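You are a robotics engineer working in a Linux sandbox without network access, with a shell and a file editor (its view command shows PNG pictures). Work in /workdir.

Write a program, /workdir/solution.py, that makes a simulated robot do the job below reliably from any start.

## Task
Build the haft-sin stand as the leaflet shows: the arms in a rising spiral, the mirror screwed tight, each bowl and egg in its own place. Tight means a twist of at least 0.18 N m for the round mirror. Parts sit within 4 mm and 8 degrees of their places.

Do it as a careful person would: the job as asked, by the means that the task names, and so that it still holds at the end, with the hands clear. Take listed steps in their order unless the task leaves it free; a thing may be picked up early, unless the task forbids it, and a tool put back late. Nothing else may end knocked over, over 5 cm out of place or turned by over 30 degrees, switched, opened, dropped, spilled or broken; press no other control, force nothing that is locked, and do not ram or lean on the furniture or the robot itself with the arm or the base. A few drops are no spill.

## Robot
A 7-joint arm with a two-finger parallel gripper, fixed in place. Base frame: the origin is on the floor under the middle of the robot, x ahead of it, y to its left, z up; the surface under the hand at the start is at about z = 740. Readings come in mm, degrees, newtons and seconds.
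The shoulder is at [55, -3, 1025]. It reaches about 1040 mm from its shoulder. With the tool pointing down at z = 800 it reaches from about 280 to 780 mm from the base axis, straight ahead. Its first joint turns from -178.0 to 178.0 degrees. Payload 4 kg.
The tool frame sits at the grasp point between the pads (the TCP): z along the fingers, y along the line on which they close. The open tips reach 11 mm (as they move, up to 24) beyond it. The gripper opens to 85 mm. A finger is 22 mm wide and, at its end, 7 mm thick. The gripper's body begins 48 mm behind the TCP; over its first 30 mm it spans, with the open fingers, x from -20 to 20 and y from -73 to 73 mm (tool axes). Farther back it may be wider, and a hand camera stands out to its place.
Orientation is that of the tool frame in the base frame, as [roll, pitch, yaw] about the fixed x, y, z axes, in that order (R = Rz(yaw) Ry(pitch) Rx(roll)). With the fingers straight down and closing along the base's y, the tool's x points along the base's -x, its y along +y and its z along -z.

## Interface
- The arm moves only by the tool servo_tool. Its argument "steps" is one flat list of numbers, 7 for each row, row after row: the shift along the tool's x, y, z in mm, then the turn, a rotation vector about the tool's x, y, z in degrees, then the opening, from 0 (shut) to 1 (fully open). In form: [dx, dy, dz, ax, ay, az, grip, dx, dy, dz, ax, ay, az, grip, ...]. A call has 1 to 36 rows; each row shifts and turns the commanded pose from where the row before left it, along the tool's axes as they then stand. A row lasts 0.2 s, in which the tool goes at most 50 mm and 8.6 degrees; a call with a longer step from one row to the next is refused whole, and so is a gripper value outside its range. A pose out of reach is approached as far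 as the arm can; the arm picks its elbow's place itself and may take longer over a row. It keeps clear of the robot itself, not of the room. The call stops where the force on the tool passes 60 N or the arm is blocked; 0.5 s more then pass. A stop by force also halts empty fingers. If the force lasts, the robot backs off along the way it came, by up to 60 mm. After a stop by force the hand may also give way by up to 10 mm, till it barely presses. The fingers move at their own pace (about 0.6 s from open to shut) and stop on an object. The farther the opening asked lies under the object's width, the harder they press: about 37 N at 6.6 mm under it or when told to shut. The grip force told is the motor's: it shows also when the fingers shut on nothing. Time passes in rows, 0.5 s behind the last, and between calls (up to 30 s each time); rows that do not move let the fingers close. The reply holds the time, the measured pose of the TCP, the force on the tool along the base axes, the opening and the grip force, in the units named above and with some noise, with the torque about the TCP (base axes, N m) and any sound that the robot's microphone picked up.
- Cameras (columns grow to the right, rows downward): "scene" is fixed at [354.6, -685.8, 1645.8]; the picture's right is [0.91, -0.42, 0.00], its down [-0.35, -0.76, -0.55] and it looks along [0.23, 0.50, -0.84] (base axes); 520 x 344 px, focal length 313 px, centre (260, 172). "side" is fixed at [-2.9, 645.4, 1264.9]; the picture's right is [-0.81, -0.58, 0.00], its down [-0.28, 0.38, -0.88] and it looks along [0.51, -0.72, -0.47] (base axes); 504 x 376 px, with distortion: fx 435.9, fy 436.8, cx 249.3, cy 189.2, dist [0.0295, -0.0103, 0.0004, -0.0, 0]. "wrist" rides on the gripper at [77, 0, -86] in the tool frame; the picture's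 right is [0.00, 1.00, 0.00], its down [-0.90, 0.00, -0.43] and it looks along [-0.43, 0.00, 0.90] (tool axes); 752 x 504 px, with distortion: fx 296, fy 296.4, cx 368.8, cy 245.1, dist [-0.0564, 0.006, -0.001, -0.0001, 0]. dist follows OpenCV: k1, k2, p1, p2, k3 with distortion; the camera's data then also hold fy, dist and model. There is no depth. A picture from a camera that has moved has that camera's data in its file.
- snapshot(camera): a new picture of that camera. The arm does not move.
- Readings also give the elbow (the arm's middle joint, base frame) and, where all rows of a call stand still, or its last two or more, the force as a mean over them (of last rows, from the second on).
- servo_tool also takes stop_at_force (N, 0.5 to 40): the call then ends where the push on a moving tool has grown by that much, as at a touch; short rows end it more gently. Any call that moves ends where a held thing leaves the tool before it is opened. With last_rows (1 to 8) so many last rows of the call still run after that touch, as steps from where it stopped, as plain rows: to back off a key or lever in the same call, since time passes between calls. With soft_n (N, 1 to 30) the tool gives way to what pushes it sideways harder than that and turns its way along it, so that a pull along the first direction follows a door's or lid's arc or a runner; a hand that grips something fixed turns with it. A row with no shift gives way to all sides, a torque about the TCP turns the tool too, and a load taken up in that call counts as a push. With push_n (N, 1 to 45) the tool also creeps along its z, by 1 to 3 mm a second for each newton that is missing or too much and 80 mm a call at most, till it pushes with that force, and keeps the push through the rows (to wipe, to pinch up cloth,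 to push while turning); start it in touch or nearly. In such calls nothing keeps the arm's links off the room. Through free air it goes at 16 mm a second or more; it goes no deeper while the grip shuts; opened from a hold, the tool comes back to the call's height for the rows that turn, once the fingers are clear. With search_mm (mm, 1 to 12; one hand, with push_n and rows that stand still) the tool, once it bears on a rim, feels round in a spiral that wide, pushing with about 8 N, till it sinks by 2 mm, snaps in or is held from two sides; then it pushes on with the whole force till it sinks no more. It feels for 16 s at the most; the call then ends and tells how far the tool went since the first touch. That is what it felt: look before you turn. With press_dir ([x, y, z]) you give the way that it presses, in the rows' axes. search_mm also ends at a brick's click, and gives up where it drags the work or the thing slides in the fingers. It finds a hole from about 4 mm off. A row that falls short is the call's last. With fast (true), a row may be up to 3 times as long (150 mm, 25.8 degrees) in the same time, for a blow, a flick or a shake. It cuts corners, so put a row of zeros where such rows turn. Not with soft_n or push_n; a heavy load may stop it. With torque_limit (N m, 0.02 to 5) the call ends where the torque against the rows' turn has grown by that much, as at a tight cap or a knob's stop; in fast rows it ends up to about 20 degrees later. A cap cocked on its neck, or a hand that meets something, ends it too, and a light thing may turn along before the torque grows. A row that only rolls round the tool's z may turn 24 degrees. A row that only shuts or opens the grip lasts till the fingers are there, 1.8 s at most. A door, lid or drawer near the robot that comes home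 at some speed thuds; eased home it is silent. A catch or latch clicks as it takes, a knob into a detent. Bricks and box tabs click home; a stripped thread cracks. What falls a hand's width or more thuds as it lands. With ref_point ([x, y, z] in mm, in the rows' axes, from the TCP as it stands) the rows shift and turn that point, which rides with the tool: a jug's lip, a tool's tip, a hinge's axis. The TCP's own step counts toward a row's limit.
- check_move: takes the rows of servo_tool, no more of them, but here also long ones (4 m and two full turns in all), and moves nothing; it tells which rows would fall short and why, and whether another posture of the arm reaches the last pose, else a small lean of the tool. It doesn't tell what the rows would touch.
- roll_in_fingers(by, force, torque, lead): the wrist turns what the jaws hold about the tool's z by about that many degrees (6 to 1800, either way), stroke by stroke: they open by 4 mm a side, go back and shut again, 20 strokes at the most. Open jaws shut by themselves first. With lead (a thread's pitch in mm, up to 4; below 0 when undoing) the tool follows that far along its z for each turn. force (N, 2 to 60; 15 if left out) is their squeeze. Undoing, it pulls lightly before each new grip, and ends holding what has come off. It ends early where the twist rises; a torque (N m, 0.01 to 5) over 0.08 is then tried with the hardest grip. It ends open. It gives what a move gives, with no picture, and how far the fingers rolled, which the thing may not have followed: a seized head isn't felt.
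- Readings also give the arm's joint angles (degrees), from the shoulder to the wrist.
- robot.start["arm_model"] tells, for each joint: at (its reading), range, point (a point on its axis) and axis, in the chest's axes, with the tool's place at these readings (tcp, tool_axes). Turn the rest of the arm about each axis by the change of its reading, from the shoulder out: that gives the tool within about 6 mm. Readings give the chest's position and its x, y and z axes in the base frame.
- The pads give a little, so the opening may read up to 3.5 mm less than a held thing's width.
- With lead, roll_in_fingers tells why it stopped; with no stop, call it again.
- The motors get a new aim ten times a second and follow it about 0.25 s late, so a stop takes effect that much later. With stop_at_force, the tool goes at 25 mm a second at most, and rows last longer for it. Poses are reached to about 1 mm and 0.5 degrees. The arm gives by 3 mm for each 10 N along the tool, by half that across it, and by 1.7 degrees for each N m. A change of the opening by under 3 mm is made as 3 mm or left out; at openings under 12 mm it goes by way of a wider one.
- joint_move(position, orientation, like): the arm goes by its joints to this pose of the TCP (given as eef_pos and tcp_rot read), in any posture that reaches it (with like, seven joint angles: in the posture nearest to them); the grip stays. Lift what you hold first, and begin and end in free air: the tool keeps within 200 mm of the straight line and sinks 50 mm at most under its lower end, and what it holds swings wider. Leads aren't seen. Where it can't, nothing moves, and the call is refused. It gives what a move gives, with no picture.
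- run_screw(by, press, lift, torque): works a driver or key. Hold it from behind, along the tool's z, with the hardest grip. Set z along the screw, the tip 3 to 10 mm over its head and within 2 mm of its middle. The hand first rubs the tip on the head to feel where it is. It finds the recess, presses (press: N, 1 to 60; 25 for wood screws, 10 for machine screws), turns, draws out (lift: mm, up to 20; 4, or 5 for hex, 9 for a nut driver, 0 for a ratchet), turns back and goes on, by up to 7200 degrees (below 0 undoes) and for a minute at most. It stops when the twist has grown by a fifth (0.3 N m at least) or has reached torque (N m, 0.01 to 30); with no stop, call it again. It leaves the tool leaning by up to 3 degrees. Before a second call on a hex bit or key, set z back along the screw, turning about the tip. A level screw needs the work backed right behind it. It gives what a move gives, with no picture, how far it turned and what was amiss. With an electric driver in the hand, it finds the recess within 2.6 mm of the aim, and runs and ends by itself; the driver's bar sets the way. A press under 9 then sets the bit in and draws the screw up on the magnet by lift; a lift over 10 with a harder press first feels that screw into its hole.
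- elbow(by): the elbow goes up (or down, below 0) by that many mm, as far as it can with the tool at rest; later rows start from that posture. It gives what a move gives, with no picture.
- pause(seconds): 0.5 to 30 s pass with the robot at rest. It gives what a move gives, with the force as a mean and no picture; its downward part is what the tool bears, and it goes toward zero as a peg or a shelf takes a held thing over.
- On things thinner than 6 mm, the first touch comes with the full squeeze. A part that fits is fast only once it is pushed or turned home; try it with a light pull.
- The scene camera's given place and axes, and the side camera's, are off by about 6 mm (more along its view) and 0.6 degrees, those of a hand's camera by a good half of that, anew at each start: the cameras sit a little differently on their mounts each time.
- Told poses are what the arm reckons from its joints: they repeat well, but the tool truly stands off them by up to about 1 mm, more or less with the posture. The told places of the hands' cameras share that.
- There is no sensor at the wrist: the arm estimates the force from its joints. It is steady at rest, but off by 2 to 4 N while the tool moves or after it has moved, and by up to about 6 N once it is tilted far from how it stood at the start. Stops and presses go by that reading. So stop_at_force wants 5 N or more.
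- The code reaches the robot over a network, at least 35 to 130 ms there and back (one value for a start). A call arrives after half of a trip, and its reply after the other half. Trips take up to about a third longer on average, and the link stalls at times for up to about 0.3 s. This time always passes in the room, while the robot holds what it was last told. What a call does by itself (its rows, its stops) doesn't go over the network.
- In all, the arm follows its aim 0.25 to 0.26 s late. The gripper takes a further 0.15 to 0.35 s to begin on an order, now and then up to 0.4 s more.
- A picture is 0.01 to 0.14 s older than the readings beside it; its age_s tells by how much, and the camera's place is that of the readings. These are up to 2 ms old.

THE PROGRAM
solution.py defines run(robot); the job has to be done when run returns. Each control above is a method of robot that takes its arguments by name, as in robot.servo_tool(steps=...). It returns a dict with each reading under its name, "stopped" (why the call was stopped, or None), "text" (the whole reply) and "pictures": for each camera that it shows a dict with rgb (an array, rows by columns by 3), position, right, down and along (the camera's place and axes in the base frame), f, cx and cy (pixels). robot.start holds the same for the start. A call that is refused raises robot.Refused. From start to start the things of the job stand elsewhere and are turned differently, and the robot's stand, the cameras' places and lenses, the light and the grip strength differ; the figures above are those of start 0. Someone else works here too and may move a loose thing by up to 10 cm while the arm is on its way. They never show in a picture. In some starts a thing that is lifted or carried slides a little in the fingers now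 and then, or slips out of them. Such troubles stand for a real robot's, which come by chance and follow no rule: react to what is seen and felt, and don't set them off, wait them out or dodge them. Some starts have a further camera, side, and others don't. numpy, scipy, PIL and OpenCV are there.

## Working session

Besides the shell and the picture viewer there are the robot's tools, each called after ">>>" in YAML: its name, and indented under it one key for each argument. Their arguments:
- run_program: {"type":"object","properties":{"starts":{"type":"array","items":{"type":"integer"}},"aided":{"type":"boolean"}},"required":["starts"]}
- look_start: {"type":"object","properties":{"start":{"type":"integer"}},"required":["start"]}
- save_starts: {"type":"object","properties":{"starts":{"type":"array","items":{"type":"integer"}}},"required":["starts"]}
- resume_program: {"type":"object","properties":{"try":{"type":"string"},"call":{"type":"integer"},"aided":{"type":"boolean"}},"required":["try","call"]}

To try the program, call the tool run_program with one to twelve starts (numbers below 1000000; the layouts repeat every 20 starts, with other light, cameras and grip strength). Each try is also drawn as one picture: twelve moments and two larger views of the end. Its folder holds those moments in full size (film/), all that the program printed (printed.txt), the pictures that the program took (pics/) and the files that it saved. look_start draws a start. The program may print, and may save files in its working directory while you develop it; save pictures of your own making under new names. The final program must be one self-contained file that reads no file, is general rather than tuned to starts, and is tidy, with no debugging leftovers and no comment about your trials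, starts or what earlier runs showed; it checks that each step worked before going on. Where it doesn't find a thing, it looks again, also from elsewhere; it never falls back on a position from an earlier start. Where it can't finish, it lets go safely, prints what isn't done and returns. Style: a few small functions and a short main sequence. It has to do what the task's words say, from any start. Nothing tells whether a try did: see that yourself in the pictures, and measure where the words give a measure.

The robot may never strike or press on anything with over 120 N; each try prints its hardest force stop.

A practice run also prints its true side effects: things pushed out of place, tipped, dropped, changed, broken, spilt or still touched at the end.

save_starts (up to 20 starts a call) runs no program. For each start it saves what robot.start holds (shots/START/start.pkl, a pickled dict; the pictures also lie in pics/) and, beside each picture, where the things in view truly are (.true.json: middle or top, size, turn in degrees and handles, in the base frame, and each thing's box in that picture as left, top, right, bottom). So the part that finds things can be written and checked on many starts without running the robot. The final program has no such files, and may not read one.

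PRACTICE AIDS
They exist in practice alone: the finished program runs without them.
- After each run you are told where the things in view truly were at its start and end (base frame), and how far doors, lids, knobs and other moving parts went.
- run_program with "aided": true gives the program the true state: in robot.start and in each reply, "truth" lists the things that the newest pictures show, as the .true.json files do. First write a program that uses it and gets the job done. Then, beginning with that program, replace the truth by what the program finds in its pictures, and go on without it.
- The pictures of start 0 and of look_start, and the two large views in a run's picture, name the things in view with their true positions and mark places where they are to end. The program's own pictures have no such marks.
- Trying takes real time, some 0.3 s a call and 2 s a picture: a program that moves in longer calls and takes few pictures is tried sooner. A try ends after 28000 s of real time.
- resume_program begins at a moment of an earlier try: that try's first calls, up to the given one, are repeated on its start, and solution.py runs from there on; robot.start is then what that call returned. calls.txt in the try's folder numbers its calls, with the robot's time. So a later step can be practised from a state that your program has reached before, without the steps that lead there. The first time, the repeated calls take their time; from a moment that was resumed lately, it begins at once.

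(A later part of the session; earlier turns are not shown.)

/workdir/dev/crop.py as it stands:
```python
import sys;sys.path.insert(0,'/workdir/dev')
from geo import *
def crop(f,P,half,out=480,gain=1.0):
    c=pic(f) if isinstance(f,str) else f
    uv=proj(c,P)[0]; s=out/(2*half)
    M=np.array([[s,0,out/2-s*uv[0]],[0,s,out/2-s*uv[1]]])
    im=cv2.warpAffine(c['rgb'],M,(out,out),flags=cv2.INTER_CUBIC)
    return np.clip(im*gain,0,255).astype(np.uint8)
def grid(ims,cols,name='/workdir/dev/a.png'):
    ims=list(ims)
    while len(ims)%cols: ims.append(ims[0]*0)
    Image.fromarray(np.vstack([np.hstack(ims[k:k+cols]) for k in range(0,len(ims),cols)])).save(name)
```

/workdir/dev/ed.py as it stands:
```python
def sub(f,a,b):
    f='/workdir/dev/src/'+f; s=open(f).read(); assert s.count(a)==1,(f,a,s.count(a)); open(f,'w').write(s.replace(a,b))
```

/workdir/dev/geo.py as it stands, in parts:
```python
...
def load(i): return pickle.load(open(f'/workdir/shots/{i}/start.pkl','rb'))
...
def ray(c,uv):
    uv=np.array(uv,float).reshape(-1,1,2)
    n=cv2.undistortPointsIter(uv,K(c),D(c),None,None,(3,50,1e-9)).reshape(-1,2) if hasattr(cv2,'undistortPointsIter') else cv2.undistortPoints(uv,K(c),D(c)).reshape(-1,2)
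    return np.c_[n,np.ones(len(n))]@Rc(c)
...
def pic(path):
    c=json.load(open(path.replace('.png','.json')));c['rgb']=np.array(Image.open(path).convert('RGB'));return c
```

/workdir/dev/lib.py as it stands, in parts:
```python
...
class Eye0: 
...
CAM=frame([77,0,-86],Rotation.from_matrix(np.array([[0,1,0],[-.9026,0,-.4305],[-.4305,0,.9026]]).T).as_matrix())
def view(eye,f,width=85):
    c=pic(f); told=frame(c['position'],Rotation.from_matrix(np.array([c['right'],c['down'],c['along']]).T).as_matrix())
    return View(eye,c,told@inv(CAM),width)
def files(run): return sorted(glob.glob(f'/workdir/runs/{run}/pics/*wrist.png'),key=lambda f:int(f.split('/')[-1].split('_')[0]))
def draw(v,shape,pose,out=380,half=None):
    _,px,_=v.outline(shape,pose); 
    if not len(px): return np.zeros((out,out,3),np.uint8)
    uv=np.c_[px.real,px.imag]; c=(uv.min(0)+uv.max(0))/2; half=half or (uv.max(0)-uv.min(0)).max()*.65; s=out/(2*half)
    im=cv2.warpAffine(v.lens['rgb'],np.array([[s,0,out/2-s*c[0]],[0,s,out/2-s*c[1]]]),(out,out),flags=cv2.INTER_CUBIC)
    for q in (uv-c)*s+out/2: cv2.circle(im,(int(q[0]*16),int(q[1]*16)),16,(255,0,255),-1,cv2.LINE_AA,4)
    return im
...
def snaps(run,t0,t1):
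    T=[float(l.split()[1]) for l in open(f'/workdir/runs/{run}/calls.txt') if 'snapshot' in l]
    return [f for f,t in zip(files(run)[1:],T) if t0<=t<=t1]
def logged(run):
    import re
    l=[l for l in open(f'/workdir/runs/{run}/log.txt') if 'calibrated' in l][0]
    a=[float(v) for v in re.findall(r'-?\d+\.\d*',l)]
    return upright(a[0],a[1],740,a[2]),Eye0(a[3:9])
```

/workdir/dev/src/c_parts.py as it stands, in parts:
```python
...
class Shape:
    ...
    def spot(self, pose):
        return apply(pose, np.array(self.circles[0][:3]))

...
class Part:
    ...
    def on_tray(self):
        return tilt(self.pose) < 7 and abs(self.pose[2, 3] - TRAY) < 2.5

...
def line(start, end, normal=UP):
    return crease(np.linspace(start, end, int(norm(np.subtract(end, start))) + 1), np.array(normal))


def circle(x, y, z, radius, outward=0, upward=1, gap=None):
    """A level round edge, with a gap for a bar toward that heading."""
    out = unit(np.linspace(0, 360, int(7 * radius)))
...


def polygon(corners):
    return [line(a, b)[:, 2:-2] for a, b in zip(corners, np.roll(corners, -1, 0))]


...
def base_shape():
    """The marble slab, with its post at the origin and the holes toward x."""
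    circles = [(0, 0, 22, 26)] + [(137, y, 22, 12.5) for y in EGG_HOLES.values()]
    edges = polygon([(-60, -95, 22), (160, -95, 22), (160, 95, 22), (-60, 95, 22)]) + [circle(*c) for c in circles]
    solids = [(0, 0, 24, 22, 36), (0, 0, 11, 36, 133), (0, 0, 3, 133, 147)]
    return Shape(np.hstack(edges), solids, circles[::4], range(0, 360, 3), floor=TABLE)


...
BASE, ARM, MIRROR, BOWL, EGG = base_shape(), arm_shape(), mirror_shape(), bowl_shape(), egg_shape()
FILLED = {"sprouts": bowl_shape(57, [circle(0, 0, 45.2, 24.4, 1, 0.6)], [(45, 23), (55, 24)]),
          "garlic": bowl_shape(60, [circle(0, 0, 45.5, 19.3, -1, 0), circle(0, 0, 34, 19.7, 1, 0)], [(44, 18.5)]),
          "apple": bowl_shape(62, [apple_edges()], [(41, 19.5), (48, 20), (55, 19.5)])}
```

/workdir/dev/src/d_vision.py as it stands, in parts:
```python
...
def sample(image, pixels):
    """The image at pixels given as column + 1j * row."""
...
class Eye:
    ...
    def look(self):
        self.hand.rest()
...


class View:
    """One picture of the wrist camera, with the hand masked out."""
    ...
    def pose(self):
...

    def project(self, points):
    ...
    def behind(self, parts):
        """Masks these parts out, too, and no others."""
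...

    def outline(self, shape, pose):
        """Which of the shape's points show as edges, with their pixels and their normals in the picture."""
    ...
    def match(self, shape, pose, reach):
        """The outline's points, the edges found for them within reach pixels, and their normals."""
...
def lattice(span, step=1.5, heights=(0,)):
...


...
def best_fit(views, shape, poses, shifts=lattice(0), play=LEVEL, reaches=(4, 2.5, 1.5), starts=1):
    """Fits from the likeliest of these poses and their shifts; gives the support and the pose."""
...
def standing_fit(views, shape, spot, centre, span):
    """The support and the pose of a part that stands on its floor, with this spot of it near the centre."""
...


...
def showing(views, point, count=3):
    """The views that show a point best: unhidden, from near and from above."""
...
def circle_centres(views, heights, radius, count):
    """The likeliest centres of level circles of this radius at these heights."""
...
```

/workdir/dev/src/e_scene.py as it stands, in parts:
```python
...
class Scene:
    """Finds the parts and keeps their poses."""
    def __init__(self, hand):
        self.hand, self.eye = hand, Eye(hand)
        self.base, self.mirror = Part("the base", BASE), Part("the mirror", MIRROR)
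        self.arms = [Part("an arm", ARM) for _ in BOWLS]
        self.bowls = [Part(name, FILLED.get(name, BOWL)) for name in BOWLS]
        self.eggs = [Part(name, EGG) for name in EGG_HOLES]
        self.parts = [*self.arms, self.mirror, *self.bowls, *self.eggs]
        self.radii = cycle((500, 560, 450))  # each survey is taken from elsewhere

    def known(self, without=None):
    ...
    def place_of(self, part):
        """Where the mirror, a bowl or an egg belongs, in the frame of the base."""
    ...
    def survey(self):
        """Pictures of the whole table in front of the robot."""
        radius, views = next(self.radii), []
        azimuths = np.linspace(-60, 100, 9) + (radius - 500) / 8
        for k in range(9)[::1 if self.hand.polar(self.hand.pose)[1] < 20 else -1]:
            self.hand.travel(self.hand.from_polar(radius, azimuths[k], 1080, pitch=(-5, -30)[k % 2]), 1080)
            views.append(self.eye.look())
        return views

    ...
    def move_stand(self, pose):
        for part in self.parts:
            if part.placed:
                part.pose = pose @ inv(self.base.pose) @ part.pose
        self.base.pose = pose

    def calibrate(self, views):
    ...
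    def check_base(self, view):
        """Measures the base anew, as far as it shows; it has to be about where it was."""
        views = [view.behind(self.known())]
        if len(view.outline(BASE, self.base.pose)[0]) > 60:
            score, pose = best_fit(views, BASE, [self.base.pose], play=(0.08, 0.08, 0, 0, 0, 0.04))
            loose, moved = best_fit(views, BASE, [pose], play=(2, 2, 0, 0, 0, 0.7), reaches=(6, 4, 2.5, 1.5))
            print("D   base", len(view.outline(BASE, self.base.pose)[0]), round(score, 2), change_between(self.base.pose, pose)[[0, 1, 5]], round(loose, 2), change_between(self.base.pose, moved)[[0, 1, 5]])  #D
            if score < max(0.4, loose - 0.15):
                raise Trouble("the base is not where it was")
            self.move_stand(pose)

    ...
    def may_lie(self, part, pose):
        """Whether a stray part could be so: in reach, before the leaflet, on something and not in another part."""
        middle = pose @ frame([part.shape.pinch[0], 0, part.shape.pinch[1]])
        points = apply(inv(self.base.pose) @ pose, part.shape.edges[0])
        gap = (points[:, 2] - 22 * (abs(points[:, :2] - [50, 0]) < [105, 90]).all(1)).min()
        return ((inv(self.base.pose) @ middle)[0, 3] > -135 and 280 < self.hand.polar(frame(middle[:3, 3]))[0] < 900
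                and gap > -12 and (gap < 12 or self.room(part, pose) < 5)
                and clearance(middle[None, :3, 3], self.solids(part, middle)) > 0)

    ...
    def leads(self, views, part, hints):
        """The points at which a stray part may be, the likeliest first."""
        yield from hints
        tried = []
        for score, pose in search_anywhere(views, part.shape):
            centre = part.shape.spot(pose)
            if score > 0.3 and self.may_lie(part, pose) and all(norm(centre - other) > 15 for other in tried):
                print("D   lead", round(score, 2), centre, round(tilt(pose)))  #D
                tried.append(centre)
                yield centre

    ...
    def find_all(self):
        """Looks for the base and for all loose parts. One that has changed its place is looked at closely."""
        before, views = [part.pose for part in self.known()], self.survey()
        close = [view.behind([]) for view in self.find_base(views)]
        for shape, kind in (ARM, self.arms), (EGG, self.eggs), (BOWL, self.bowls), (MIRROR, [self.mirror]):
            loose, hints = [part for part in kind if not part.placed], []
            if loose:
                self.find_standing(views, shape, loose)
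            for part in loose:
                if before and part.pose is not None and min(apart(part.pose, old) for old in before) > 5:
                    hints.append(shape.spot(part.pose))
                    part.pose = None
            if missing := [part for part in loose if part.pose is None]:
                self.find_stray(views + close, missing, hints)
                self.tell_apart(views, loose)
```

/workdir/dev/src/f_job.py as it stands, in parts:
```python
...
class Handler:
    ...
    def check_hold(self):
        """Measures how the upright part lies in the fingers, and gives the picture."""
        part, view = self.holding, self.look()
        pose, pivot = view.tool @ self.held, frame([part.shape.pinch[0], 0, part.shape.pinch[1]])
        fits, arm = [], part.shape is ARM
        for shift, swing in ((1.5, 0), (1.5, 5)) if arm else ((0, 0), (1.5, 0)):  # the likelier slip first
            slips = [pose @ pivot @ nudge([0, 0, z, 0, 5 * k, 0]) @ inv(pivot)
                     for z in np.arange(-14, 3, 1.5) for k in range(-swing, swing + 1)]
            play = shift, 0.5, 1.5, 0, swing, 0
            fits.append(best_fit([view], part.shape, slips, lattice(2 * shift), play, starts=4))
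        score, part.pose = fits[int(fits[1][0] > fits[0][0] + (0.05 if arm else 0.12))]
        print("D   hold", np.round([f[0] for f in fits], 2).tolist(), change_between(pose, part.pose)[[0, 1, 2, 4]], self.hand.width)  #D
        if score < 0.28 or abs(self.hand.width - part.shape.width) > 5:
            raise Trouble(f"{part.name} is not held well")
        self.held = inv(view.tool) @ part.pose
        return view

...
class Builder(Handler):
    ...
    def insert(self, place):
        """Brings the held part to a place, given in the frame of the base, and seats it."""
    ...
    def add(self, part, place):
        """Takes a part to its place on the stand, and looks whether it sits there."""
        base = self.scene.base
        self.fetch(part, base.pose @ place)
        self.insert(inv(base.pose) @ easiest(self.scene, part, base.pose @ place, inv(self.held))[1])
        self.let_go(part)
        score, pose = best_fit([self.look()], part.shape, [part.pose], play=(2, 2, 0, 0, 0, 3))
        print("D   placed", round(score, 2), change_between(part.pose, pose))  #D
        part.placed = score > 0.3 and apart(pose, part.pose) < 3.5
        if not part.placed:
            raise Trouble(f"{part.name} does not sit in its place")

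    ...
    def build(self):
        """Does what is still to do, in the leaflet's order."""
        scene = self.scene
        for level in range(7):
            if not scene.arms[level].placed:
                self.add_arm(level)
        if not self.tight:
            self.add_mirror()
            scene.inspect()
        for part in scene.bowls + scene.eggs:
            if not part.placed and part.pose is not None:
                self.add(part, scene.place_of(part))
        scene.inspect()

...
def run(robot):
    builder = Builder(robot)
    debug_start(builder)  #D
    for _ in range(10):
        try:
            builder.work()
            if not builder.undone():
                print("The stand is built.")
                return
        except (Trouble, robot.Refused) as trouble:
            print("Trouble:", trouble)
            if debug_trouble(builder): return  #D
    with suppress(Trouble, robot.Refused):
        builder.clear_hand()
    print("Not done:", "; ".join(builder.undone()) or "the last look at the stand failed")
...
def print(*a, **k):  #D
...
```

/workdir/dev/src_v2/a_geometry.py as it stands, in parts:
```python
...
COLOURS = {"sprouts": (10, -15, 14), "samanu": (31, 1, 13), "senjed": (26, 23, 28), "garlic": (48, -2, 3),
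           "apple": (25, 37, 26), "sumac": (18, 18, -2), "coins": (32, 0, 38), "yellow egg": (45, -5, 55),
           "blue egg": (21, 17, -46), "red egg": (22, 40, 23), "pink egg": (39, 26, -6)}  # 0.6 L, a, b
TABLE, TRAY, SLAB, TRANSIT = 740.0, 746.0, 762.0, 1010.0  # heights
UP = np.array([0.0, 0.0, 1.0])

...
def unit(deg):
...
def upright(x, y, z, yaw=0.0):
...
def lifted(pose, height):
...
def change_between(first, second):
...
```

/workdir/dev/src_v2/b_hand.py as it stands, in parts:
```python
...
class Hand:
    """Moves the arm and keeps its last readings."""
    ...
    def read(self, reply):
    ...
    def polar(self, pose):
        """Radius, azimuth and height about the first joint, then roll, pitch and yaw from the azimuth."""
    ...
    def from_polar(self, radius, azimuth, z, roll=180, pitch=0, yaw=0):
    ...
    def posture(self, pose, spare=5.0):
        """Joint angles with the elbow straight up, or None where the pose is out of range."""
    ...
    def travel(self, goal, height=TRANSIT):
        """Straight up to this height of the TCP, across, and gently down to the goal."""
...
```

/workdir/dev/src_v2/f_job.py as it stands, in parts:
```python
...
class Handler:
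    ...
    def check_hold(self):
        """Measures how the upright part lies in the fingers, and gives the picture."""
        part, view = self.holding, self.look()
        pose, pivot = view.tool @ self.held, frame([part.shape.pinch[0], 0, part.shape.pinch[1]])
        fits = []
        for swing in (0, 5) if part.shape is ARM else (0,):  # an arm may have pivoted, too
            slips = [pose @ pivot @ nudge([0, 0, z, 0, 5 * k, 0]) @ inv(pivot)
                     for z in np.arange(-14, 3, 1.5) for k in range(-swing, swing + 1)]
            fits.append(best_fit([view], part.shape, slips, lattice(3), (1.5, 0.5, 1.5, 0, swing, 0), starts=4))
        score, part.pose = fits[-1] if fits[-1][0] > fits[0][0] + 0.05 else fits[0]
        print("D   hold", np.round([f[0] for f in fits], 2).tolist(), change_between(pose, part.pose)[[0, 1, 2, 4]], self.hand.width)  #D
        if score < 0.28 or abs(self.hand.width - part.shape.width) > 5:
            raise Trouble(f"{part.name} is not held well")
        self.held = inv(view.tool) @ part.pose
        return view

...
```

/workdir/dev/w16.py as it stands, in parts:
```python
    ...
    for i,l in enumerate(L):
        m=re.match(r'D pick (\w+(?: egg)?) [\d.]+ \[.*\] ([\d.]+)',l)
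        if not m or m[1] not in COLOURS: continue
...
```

```bash
cd /workdir; awk '/pick sprouts/{f=1} f' runs/037_start37/log.txt | grep -E "pick|grip|hover|lower|search" | head -28 | cut -c1-130; cd dev; cat > w24.py <<'E'
from lib import *
import pickle
run='037_start38'; st=pickle.load(open(f'/workdir/runs/{run}/state_1377.pkl','rb')); e=Eye0(); e.mount=st['mount']; B=st['parts'][0][0]
F=snaps(run,1378,1700)[:9]; V=[view(e,f,85) for f in F]
true=np.array([417.5,-221.5,779])
C=circle_centres(V,[779],26.8,60)
d=norm(C-true,axis=1); print([(i,C[i].round()) for i in np.flatnonzero(d<25)])
near=showing(V,true); print(len(near),[norm(v.pose[:3,3]-true).round() for v in near])
for S in BOWL,FILLED['sprouts']:
    s,p=standing_fit(near,S,S.circles[0],true,1.5); print(s,p[:3,3])
grid([draw(v,S,p,400,half=45) for v in near],3)
E
OMP_NUM_THREADS=1 python w24.py
```

```text
D pick sprouts 3.8 [ 581.   13.  781.  180.   -6. -113.] 1571.8
D   grip 55.2 32.1 [ 0.8  0.3  0.8 -0.1  0.1  0.3]
D   hover [-0.9 -0.1  0.6  0.1  0.   0.3]
D   lower 0.5 [ 0.3  0.1 -0.5  0.1  0.1 -0.3] [-2.1, 1.0, 2.3] True
D pick samanu 5.8 [613.  24. 781. 180. -12.  -4.] 1649.9
D   grip 55.5 31.9 [ 0.  -0.2 -0.  -0.3 -0.   0.3]
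D   hover [-0.8  0.2 -0.2 -0.  -0.2  0.2]
D   lower 6.0 [ 2.   0.2 -5.7 -0.1  0.2  0. ] [-1.7, 0.0, -0.1] True
D   search None
D   lower 0.9 [-0.  -0.1 -1.  -0.1 -0.1 -1.2] [-0.8, 0.5, -0.1] True
D pick senjed 0.6 [ 459.   15.  781.  180.    0. -125.] 1748.6
D   grip 56.0 32.0 [-0.3  0.2  0.  -0.  -0.1 -0.1]
D   hover [-0.5  0.2 -1.2 -0.2 -0.   0.2]
D   lower 3.5 [-0.7 -0.6 -3.5  0.2  0.2  0.1] [-1.8, 1.5, 3.6] True
D pick garlic 0.5 [ 703.   11.  781.  180.    0. -111.] 1837.9
D   grip 55.2 31.3 [ 0.4 -0.5 -0.2 -0.2 -0.4 -0. ]
D   hover [ 0.4  0.   0.3 -0.1 -0.2 -0.1]
D   lower 4.9 [ 0.2  0.9 -4.9 -0.1 -0.2 -0.1] [-0.7, -0.8, -0.7] True
D   search None
D   lower 0.0 [ 0.7  0.  -0.   0.4 -0.7 -0.7] [2.2, 2.8, -0.6] True
D pick apple 1.3 [ 636.    6.  781.  180.    0. -116.] 1932.7
D   grip 56.0 32.1 [-0.  -0.2 -0.3  0.4  0.1 -0. ]
D   hover [-0.5  1.  -1.  -0.  -0.1 -0.1]
D   lower -0.4 [-0.   0.2  0.4  0.   0.1 -0. ] [0.9, -0.1, 1.4] True
D pick sumac 5.7 [652.  17. 781. 180. -18.  13.] 2014.5
D   grip 55.5 32.0 [-0.4 -0.2  0.2 -0.2 -0.1  0.3]
D   hover [ 0.7  0.4 -0.3  0.1  0.1  0.2]
D   lower -1.7 [-0.4  0.2  1.6  0.2  0.1  0.1] [-1.3, 0.6, 1.9] True
[(np.int64(5), array([ 419., -221.,  779.]))]
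0 []Traceback (most recent call last):
  File "/workdir/dev/w24.py", line 10, in <module>
    s,p=standing_fit(near,S,S.circles[0],true,1.5); print(s,p[:3,3])
        ~~~~~~~~~~~~^^^^^^^^^^^^^^^^^^^^^^^^^^^^^^
  File "solution.py", line 583, in standing_fit
  File "solution.py", line 573, in best_fit
  File "solution.py", line 533, in evidence
  File "solution.py", line 517, in edge_scores
    return _nx.concatenate(arrs, 1, dtype=dtype, casting=casting)
           ~~~~~~~~~~~~~~~^^^^^^^^^^^^^^^^^^^^^^^^^^^^^^^^^^^^^^^
ValueError: need at least one array to concatenate
```

View /workdir/dev/a.png

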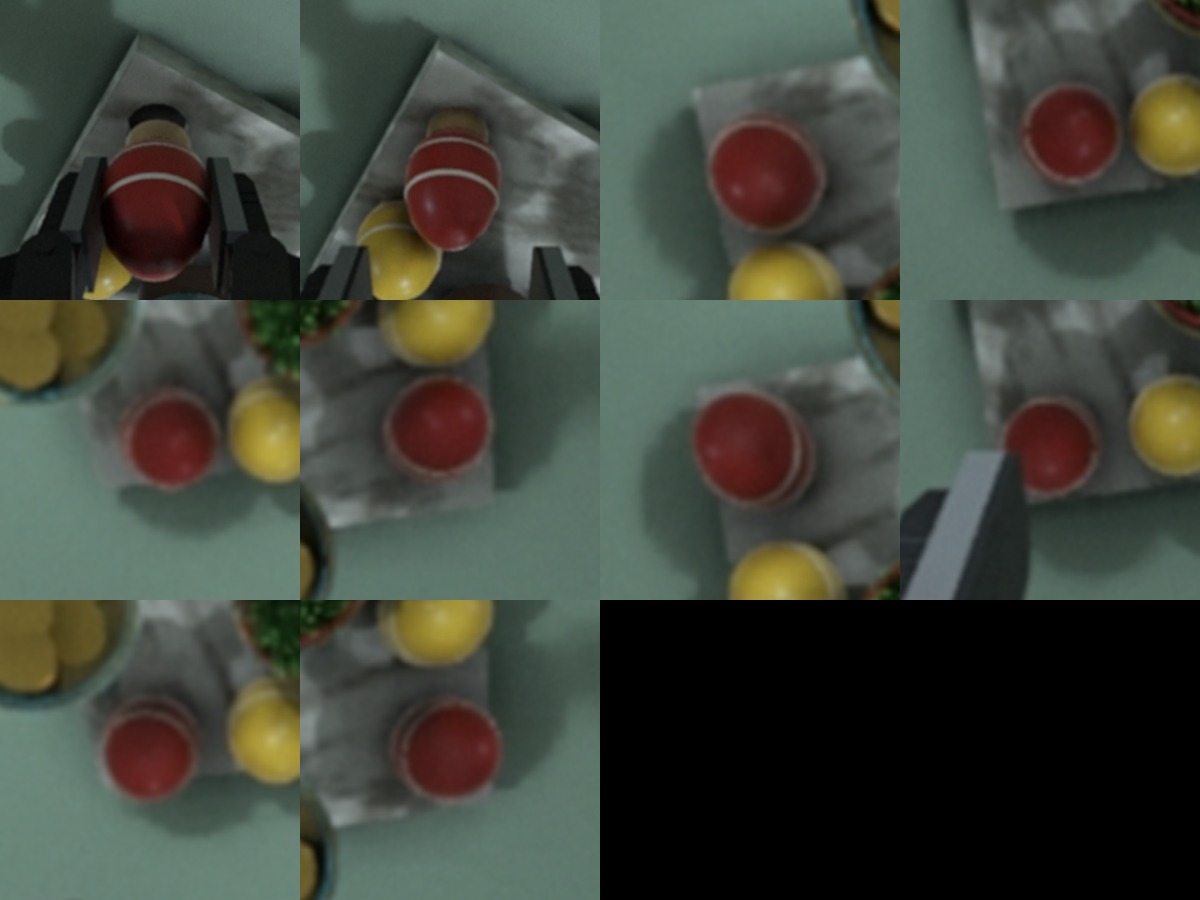

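```bash
cd /workdir/dev; cat > w25.py <<'E'
from lib import *
import pickle
class R: start=pickle.load(open(sorted(glob.glob('/workdir/shots/*/start.pkl'))[0],'rb'))
h=Hand(R); f=files('037_start38')[5]; c0=pic(f)
def fake(tool,width=85):
    P=tool@CAM; c=dict(c0); c.update(position=P[:3,3],right=P[:3,0],down=P[:3,1],along=P[:3,2]); return View(Eye0(),c,tool,width)
xs,ys=np.arange(-300,1000,10),np.arange(-800,950,10)
def cover(V,z=775):
    G=np.dstack(np.meshgrid(xs,ys,z)).astype(float); n=0; best=np.full(G.shape[:2],9e9)
    for v in V:
        ok=np.all([sample(v.free,v.project(G+25*u))>0 for u in unit(np.arange(0,360,60))],0); ray=v.pose[:3,3]-G; cost=norm(ray,axis=2)**3/ray[...,2]**2
        n=n+(ok&(cost<800))
    im=cv2.applyColorMap(np.uint8(np.minimum(n,4)*63),cv2.COLORMAP_VIRIDIS)[...,::-1].copy(); im=cv2.resize(im,None,fx=3,fy=3,interpolation=cv2.INTER_NEAREST)
    for r in (250,500,800): cv2.circle(im,(int((55+300)*.3),int(800*.3)),int(r*.3),(255,0,0))
    return im[::-1]
def old(radius):
    az=np.linspace(-60,100,9)+(radius-500)/8
    return [fake(h.from_polar(radius,az[k],1080,pitch=(-5,-30)[k%2])) for k in range(9)]
if __name__=='__main__':
    ims=[cover(old(r)) for r in (500,560,450)]
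    cv2.imwrite('a.png',np.hstack(ims)[...,::-1])
E
OMP_NUM_THREADS=1 python w25.py
```

```text
(no output)
```

View /workdir/dev/a.png

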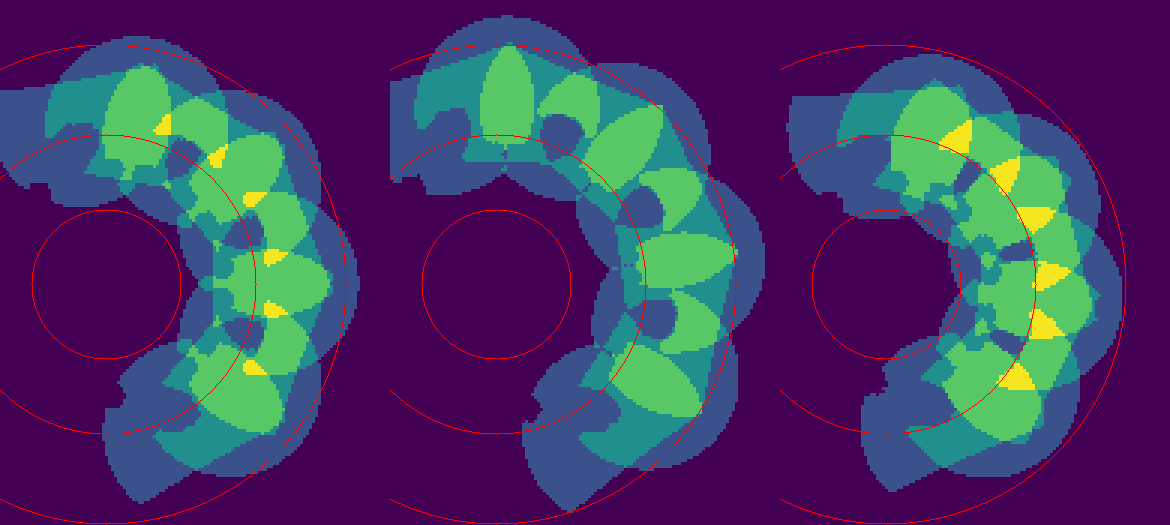

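```bash
cd /workdir/dev; cat > w26.py <<'E'
from w25 import *
G=np.array([[55+r*np.cos(a),r*np.sin(a),775] for r in range(300,851,25) for a in np.radians(np.arange(-65,106,2.5))])
base=fake(h.from_polar(500,0,1080))
def fk(tool):
    import copy; v=copy.copy(base); v.told=tool@CAM; v.tool=tool; return v
def score(st):
    n=0
    for s in st:
        v=fk(h.from_polar(*s)); ok=np.all([sample(v.free,v.project(G+25*u))>0 for u in unit(np.arange(0,360,60))],0); ray=v.pose[:3,3]-G
        n=n+(ok&(norm(ray,axis=1)**3/ray[:,2]**2<800))
    return (n>=1).mean(),(n>=2).mean(),(n>=3).mean()
res=[]
for N in (9,11,13):
  res=[]
  for r1,p1,r2,p2 in product((520,560,600,640),(-30,-15,-5),(340,380,420,460),(-30,-20,-10,0)):
    st=[((r1,r2)[k%2],a,1080,180,(p1,p2)[k%2]) for k,a in enumerate(np.linspace(-60,100,N))]
    if all(h.posture(h.from_polar(*s)) for s in st[:2]): res.append((*np.round(score(st),3),r1,p1,r2,p2))
  print(N); [print(np.array(r)) for r in sorted(res,key=lambda r:-(3*r[0]+r[1]))[:5]]
print(score([(500,a,1080,180,(-5,-30)[k%2]) for k,a in enumerate(np.linspace(-60,100,9))]))
E
OMP_NUM_THREADS=1 python w26.py
```

```text
9
[  1.     0.66   0.27 600.   -15.   460.   -20.  ]
[  0.99   0.62   0.29 600.   -15.   420.   -20.  ]
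[  1.     0.59   0.24 600.   -15.   420.   -30.  ]
[  0.99   0.59   0.3  600.   -15.   460.   -10.  ]
[  0.95   0.73   0.31 560.   -15.   460.   -20.  ]
11
[  1.     0.81   0.46 600.   -15.   460.   -20.  ]
[  1.     0.76   0.44 600.   -15.   460.   -10.  ]
[  1.     0.76   0.48 600.   -15.   420.   -20.  ]
[  1.     0.75   0.42 600.   -15.   420.   -30.  ]
[  1.     0.76   0.42 640.   -15.   460.   -20.  ]
13
[  1.     0.88   0.6  600.   -15.   460.   -20.  ]
[  1.     0.87   0.47 600.   -15.   340.   -10.  ]
[  1.     0.87   0.47 600.   -15.   420.     0.  ]
[  1.     0.87   0.43 600.   -15.   380.     0.  ]
[  1.     0.87   0.47 600.   -15.   460.     0.  ]
(np.float64(0.8872085696282294), np.float64(0.5437933207309389), np.float64(0.33648393194706994))
```

```bash
cd /workdir/dev; python - <<'E'
from ed import sub
sub('c_parts.py','''def polygon(corners):
    return [line(a, b)[:, 2:-2] for a, b in zip(corners, np.roll(corners, -1, 0))]
''','''def polygon(corners, top=True):
    """The edges round a top, or round the foot of upright sides; the corners run anticlockwise."""
    return [line(a, b, UP if top else np.cross(b - a, UP))[:, 2:-2] for a, b in zip(corners, np.roll(corners, -1, 0))]
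''')
sub('c_parts.py','''    edges = polygon([(-60, -95, 22), (160, -95, 22), (160, 95, 22), (-60, 95, 22)]) + [circle(*c) for c in circles]
''','''    corners = np.array([(-60, -95, 0), (160, -95, 0), (160, 95, 0), (-60, 95, 0)])
    edges = polygon(corners + 22 * UP) + polygon(corners, top=False) + [circle(*c) for c in circles]
''')
E
cat > w27.py <<'E'
from lib import *
import re,pickle,copy
OLD=copy.copy(BASE); OLD.edges=BASE.edges[:,BASE.edges[0,:,2]>1]
class H: pass
ims=[]
for run in ('037_start37','037_start38','037_start39','037_start36'):
    B,e=logged(run); L=open(f'/workdir/runs/{run}/log.txt').read().split('\n')
    F=files(run)[1:]; T=[float(l.split()[1]) for l in open(f'/workdir/runs/{run}/calls.txt') if 'snapshot' in l]
    sc=Scene(H()); sc.eye.mount=e.mount; sc.base.pose=B
    for k,a in enumerate(sc.arms): a.pose=B@upright(0,0,36+14*k,k*360/7)
    for p in [sc.mirror]+sc.bowls+sc.eggs: p.pose=B@sc.place_of(p)
    V=[view(sc.eye,f,66).behind(sc.known()) for f in F[-4:]]
    for S in OLD,BASE:
        s,p=best_fit(V,S,[B],lattice(4.5)); print(run,round(s,2),change_between(B,p)[[0,1,5]])
    sc.move_stand(p); 
    for q in sc.parts: q.pose=p@inv(B)@q.pose
    B=p
    for i,l in enumerate(L):
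        m=re.match(r'D pick (\w+(?: egg)?) [\d.]+ \[.*\] ([\d.]+)',l)
        if not m or m[1] not in COLOURS or 'egg' not in m[1] or not L[i+4].startswith('D   grip'): continue
        f=snaps(run,float(m[2])+1.5,1e9)[3]; v=view(sc.eye,f,34); k=[q.name for q in sc.eggs].index(m[1])
        held=Part('',EGG,lifted(sc.eggs[k].pose,22)); v.behind([sc.base,*sc.parts[:15],*sc.eggs[:k],held]); out=[]
        for S in OLD,BASE:
            s,p=best_fit([v],S,[B],play=(0.08,0.08,0,0,0,0.04)); s2,p2=best_fit([v],S,[p],play=(2,2,0,0,0,.7),reaches=(6,4,2.5,1.5))
            out+=[len(v.outline(S,B)[0]),round(s,2),change_between(B,p)[[0,1,5]].round(1),change_between(B,p2)[[0,1,5]].round(1),'|']
        print('  ',m[1][:4],*out)
        if 'red' in m[1]: ims.append(draw(v,BASE,B,500,half=200))
grid(ims[:4],2)
E
OMP_NUM_THREADS=1 python w27.py
```

```text
037_start37 0.6 [-1.02 -0.12 -0.85]
037_start37 0.6 [-1.02 -0.12 -0.85]
   yell 385 0.68 [-0.2 -0.6  0.1] [-0.2 -0.6  0.1] | 513 0.71 [-0.4 -0.5  0.1] [-0.4 -0.5  0.1] |
   blue 300 0.68 [ 0.3 -0.6 -0. ] [ 0.3 -0.6  0. ] | 427 0.71 [ 0.2 -0.6 -0. ] [ 0.2 -0.6 -0. ] |
   red  229 0.54 [ 1.  -0.9  0.1] [ 2.4 -0.9  0.1] | 409 0.5 [-0.  -0.8  0.1] [-0.  -0.8  0.1] |
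   pink 59 0.55 [-0.2 -0.4 -0. ] [-0.2 -0.4 -0. ] | 59 0.55 [-0.2 -0.4 -0. ] [-0.2 -0.4 -0. ] |
   pink 68 0.6 [-0.2 -0.2 -0. ] [-0.2 -0.2  0. ] | 68 0.6 [-0.2 -0.2 -0. ] [-0.2 -0.2  0. ] |
   red  160 0.65 [-0.1 -1.   0. ] [-0.3 -1.   0.1] | 264 0.63 [-0.3 -0.7  0. ] [-0.4 -0.8  0.1] |
   red  269 0.61 [ 0.5 -0.4  0.2] [ 0.5 -0.4  0.2] | 269 0.61 [ 0.5 -0.4  0.2] [ 0.5 -0.4  0.2] |
037_start38 0.73 [-0.04  0.31 -0.07]
037_start38 0.73 [-0.04  0.31 -0.07]
   yell 362 0.77 [-0.3 -0.1 -0. ] [-0.3 -0.1 -0. ] | 489 0.78 [-0.5 -0.1 -0.1] [-0.5 -0.1 -0.1] |
   blue 283 0.77 [-0.5 -0.2 -0.1] [-0.5 -0.2 -0.1] | 409 0.79 [-0.6 -0.2 -0.1] [-0.6 -0.2 -0.1] |
   red  206 0.79 [ 2.1 -0.6 -0. ] [ 2.1 -0.6 -0. ] | 380 0.57 [-0.5 -0.6 -0. ] [-0.5 -0.6 -0. ] |
   pink 75 0.75 [-0.4 -0.5 -0. ] [-0.4 -0.5 -0. ] | 75 0.75 [-0.4 -0.5 -0. ] [-0.4 -0.5 -0. ] |
037_start39 0.67 [-0.17 -0.2  -0.03]
037_start39 0.67 [-0.17 -0.2  -0.03]
   yell 381 0.68 [-0.3 -0.2  0. ] [-0.3 -0.2  0.1] | 514 0.69 [-0.4 -0.2  0. ] [-0.4 -0.2  0. ] |
   blue 239 0.72 [-0.2  0.1  0.1] [-0.2  0.1  0.1] | 239 0.72 [-0.2  0.1  0.1] [-0.2  0.1  0.1] |
   red  232 0.52 [ 0.1 -0.1  0. ] [ 2.8 -0.1  0. ] | 412 0.53 [-0.3 -0.1 -0. ] [-0.3 -0.2  0. ] |
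   pink 68 0.59 [ 0.  -0.1  0. ] [ 0.  -0.2  0.1] | 68 0.59 [ 0.  -0.1  0. ] [ 0.  -0.2  0.1] |
037_start36 0.67 [-0.64 -0.1   0.1 ]
037_start36 0.67 [-0.64 -0.1   0.1 ]
   yell 378 0.63 [ 0.2 -0.  -0.1] [ 0.2 -0.  -0.1] | 507 0.64 [ 0.1  0.  -0.1] [ 0.1  0.  -0.1] |
   blue 233 0.73 [ 0.1 -0.1 -0.1] [ 0.1 -0.1 -0.1] | 233 0.73 [ 0.1 -0.1 -0.1] [ 0.1 -0.1 -0.1] |
   red  232 0.47 [ 0.6 -0.5 -0.1] [ 3.  -0.4 -0.1] | 417 0.49 [ 0.2  0.3 -0. ] [ 0.  -0.2  0.2] |
   pink 65 0.68 [ 0.1 -0.3 -0. ] [ 0.1 -0.3 -0. ] | 65 0.68 [ 0.1 -0.3 -0. ] [ 0.1 -0.3 -0. ] |
```

View /workdir/dev/a.png

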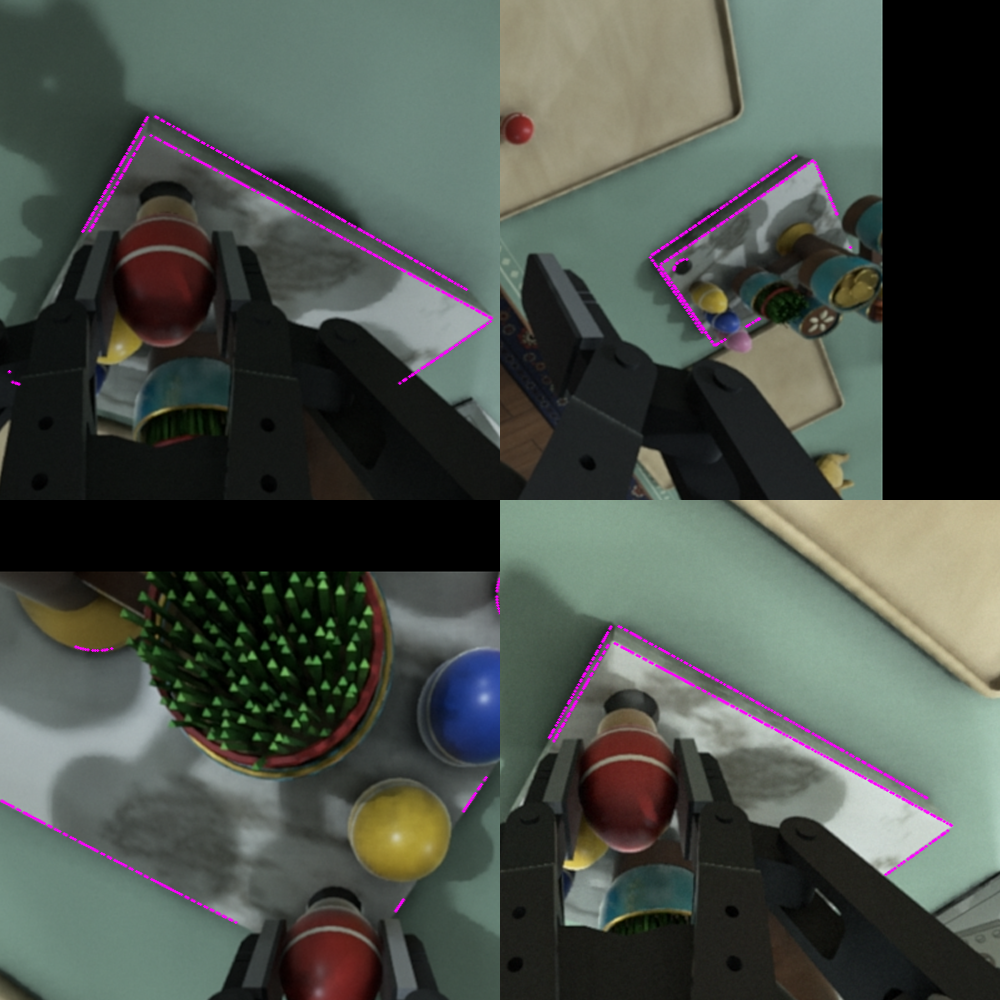

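```bash
cd /workdir/dev; python - <<'E'
from ed import sub
sub('e_scene.py','''        self.radii = cycle((500, 560, 450))  # each survey is taken from elsewhere
''','''        self.offsets = cycle((0, 7, -14, -7, 14))  # each survey is taken from elsewhere
''')
sub('e_scene.py','''        radius, views = next(self.radii), []
        azimuths = np.linspace(-60, 100, 9) + (radius - 500) / 8
        for k in range(9)[::1 if self.hand.polar(self.hand.pose)[1] < 20 else -1]:
            self.hand.travel(self.hand.from_polar(radius, azimuths[k], 1080, pitch=(-5, -30)[k % 2]), 1080)
            views.append(self.eye.look())
''','''        stations = list(zip(np.linspace(-60, 100, 12) + next(self.offsets), cycle([(460, -20), (600, -15)])))
        views = []
        for azimuth, (radius, pitch) in stations[::1 if self.hand.polar(self.hand.pose)[1] < 20 else -1]:
            self.hand.travel(self.hand.from_polar(radius, azimuth, 1080, pitch=pitch), 1080)
            views.append(self.eye.look())
''')
sub('e_scene.py','if score < max(0.4, loose - 0.15):','if score < max(0.35, loose - 0.15):')
sub('e_scene.py','''        if part.placed:
            part.pose = pose

    def may_lie(self, part, pose):''','''        if score > 0.48:
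            part.pose = pose

    def may_lie(self, part, pose, slack=12):''')
sub('e_scene.py','and gap > -12 and (gap < 12 or','and gap > -slack and (gap < slack or')
sub('e_scene.py','score > 0.3 and self.may_lie(part, pose) and all','score > 0.3 and self.may_lie(part, pose, 24) and all')
sub('e_scene.py','''            loose, hints = [part for part in kind if not part.placed], []
''','''            loose = [part for part in kind if not part.placed]
            hints = [shape.spot(part.pose) for part in loose if part.pose is not None and not part.on_tray()]
''')
sub('e_scene.py','''                    hints.append(shape.spot(part.pose))
''','''                    hints.insert(0, shape.spot(part.pose))
''')
sub('f_job.py','''        fits, arm = [], part.shape is ARM
        for shift, swing in ((1.5, 0), (1.5, 5)) if arm else ((0, 0), (1.5, 0)):  # the likelier slip first
''','''        fits = []
        for shift, swing in ((1.5, 0), (1.5, 5)) if part.shape is ARM else ((0, 0), (1.5, 0)):  # the likelier first
''')
sub('f_job.py','(0.05 if arm else 0.12)','0.05')
sub('f_job.py','''            if not part.placed and part.pose is not None:
                self.add(''','''            if not part.placed:
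                self.add(''')
sub('f_job.py','''    for _ in range(10):
        try:''','''    for _ in range(ROUNDS):
        try:''')
sub('a_geometry.py','''UP = np.array''','''ROUNDS = 12  # of looking at everything and working on from there
UP = np.array''')
E
cd ..; for s in 37 38 39 36; do echo $s $(stat -c %y runs/037_start$s/pics/000_wrist.png runs/037_start$s/log.txt runs/037_start$s/film.png | cut -c12-19); done; grep -n "" runs/037_start38/calls.txt | awk '$2>1370 && $2<1380' | head; grep -n "" runs/037_start36/calls.txt | awk '$2>2050 && $2<2062' | head; ls runs/037_start3[68]/*.pkl; cat dev/exp*.py | tail -5 | cut -c1-200
```

```text
37 00:00:00 04:51:47 00:00:00
38 00:00:00 04:18:19 00:00:00
39 00:00:00 04:14:16 00:00:00
36 00:00:00 04:15:47 00:00:00
782:782 1370.9 s servo_tool
783:783 1372.0 s pause
784:784 1372.1 s snapshot
785:785 1373.3 s servo_tool
786:786 1375.9 s servo_tool
787:787 1377.0 s pause
788:788 1377.1 s snapshot
789:789 1378.2 s pause
1108:1108 2051.8 s servo_tool
1109:1109 2052.9 s pause
1110:1110 2052.9 s snapshot
1111:1111 2054.3 s servo_tool
1112:1112 2056.8 s servo_tool
1113:1113 2057.9 s pause
1114:1114 2057.9 s snapshot
1115:1115 2059.0 s pause
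runs/037_start36/state_2058.pkl
runs/037_start38/state_1377.pkl
runs/037_start38/state_1928.pkl
        except Trouble as t:
            print("Trouble", t); b.holding = None; b.clear_hand()
    print("D SURVEY", hand.reply["time_s"])
    sc.find_all()
    for p in sc.parts: print("D", p.name, None if p.pose is None else (p.pose[:3, 3], round(tilt(p.pose))))
```

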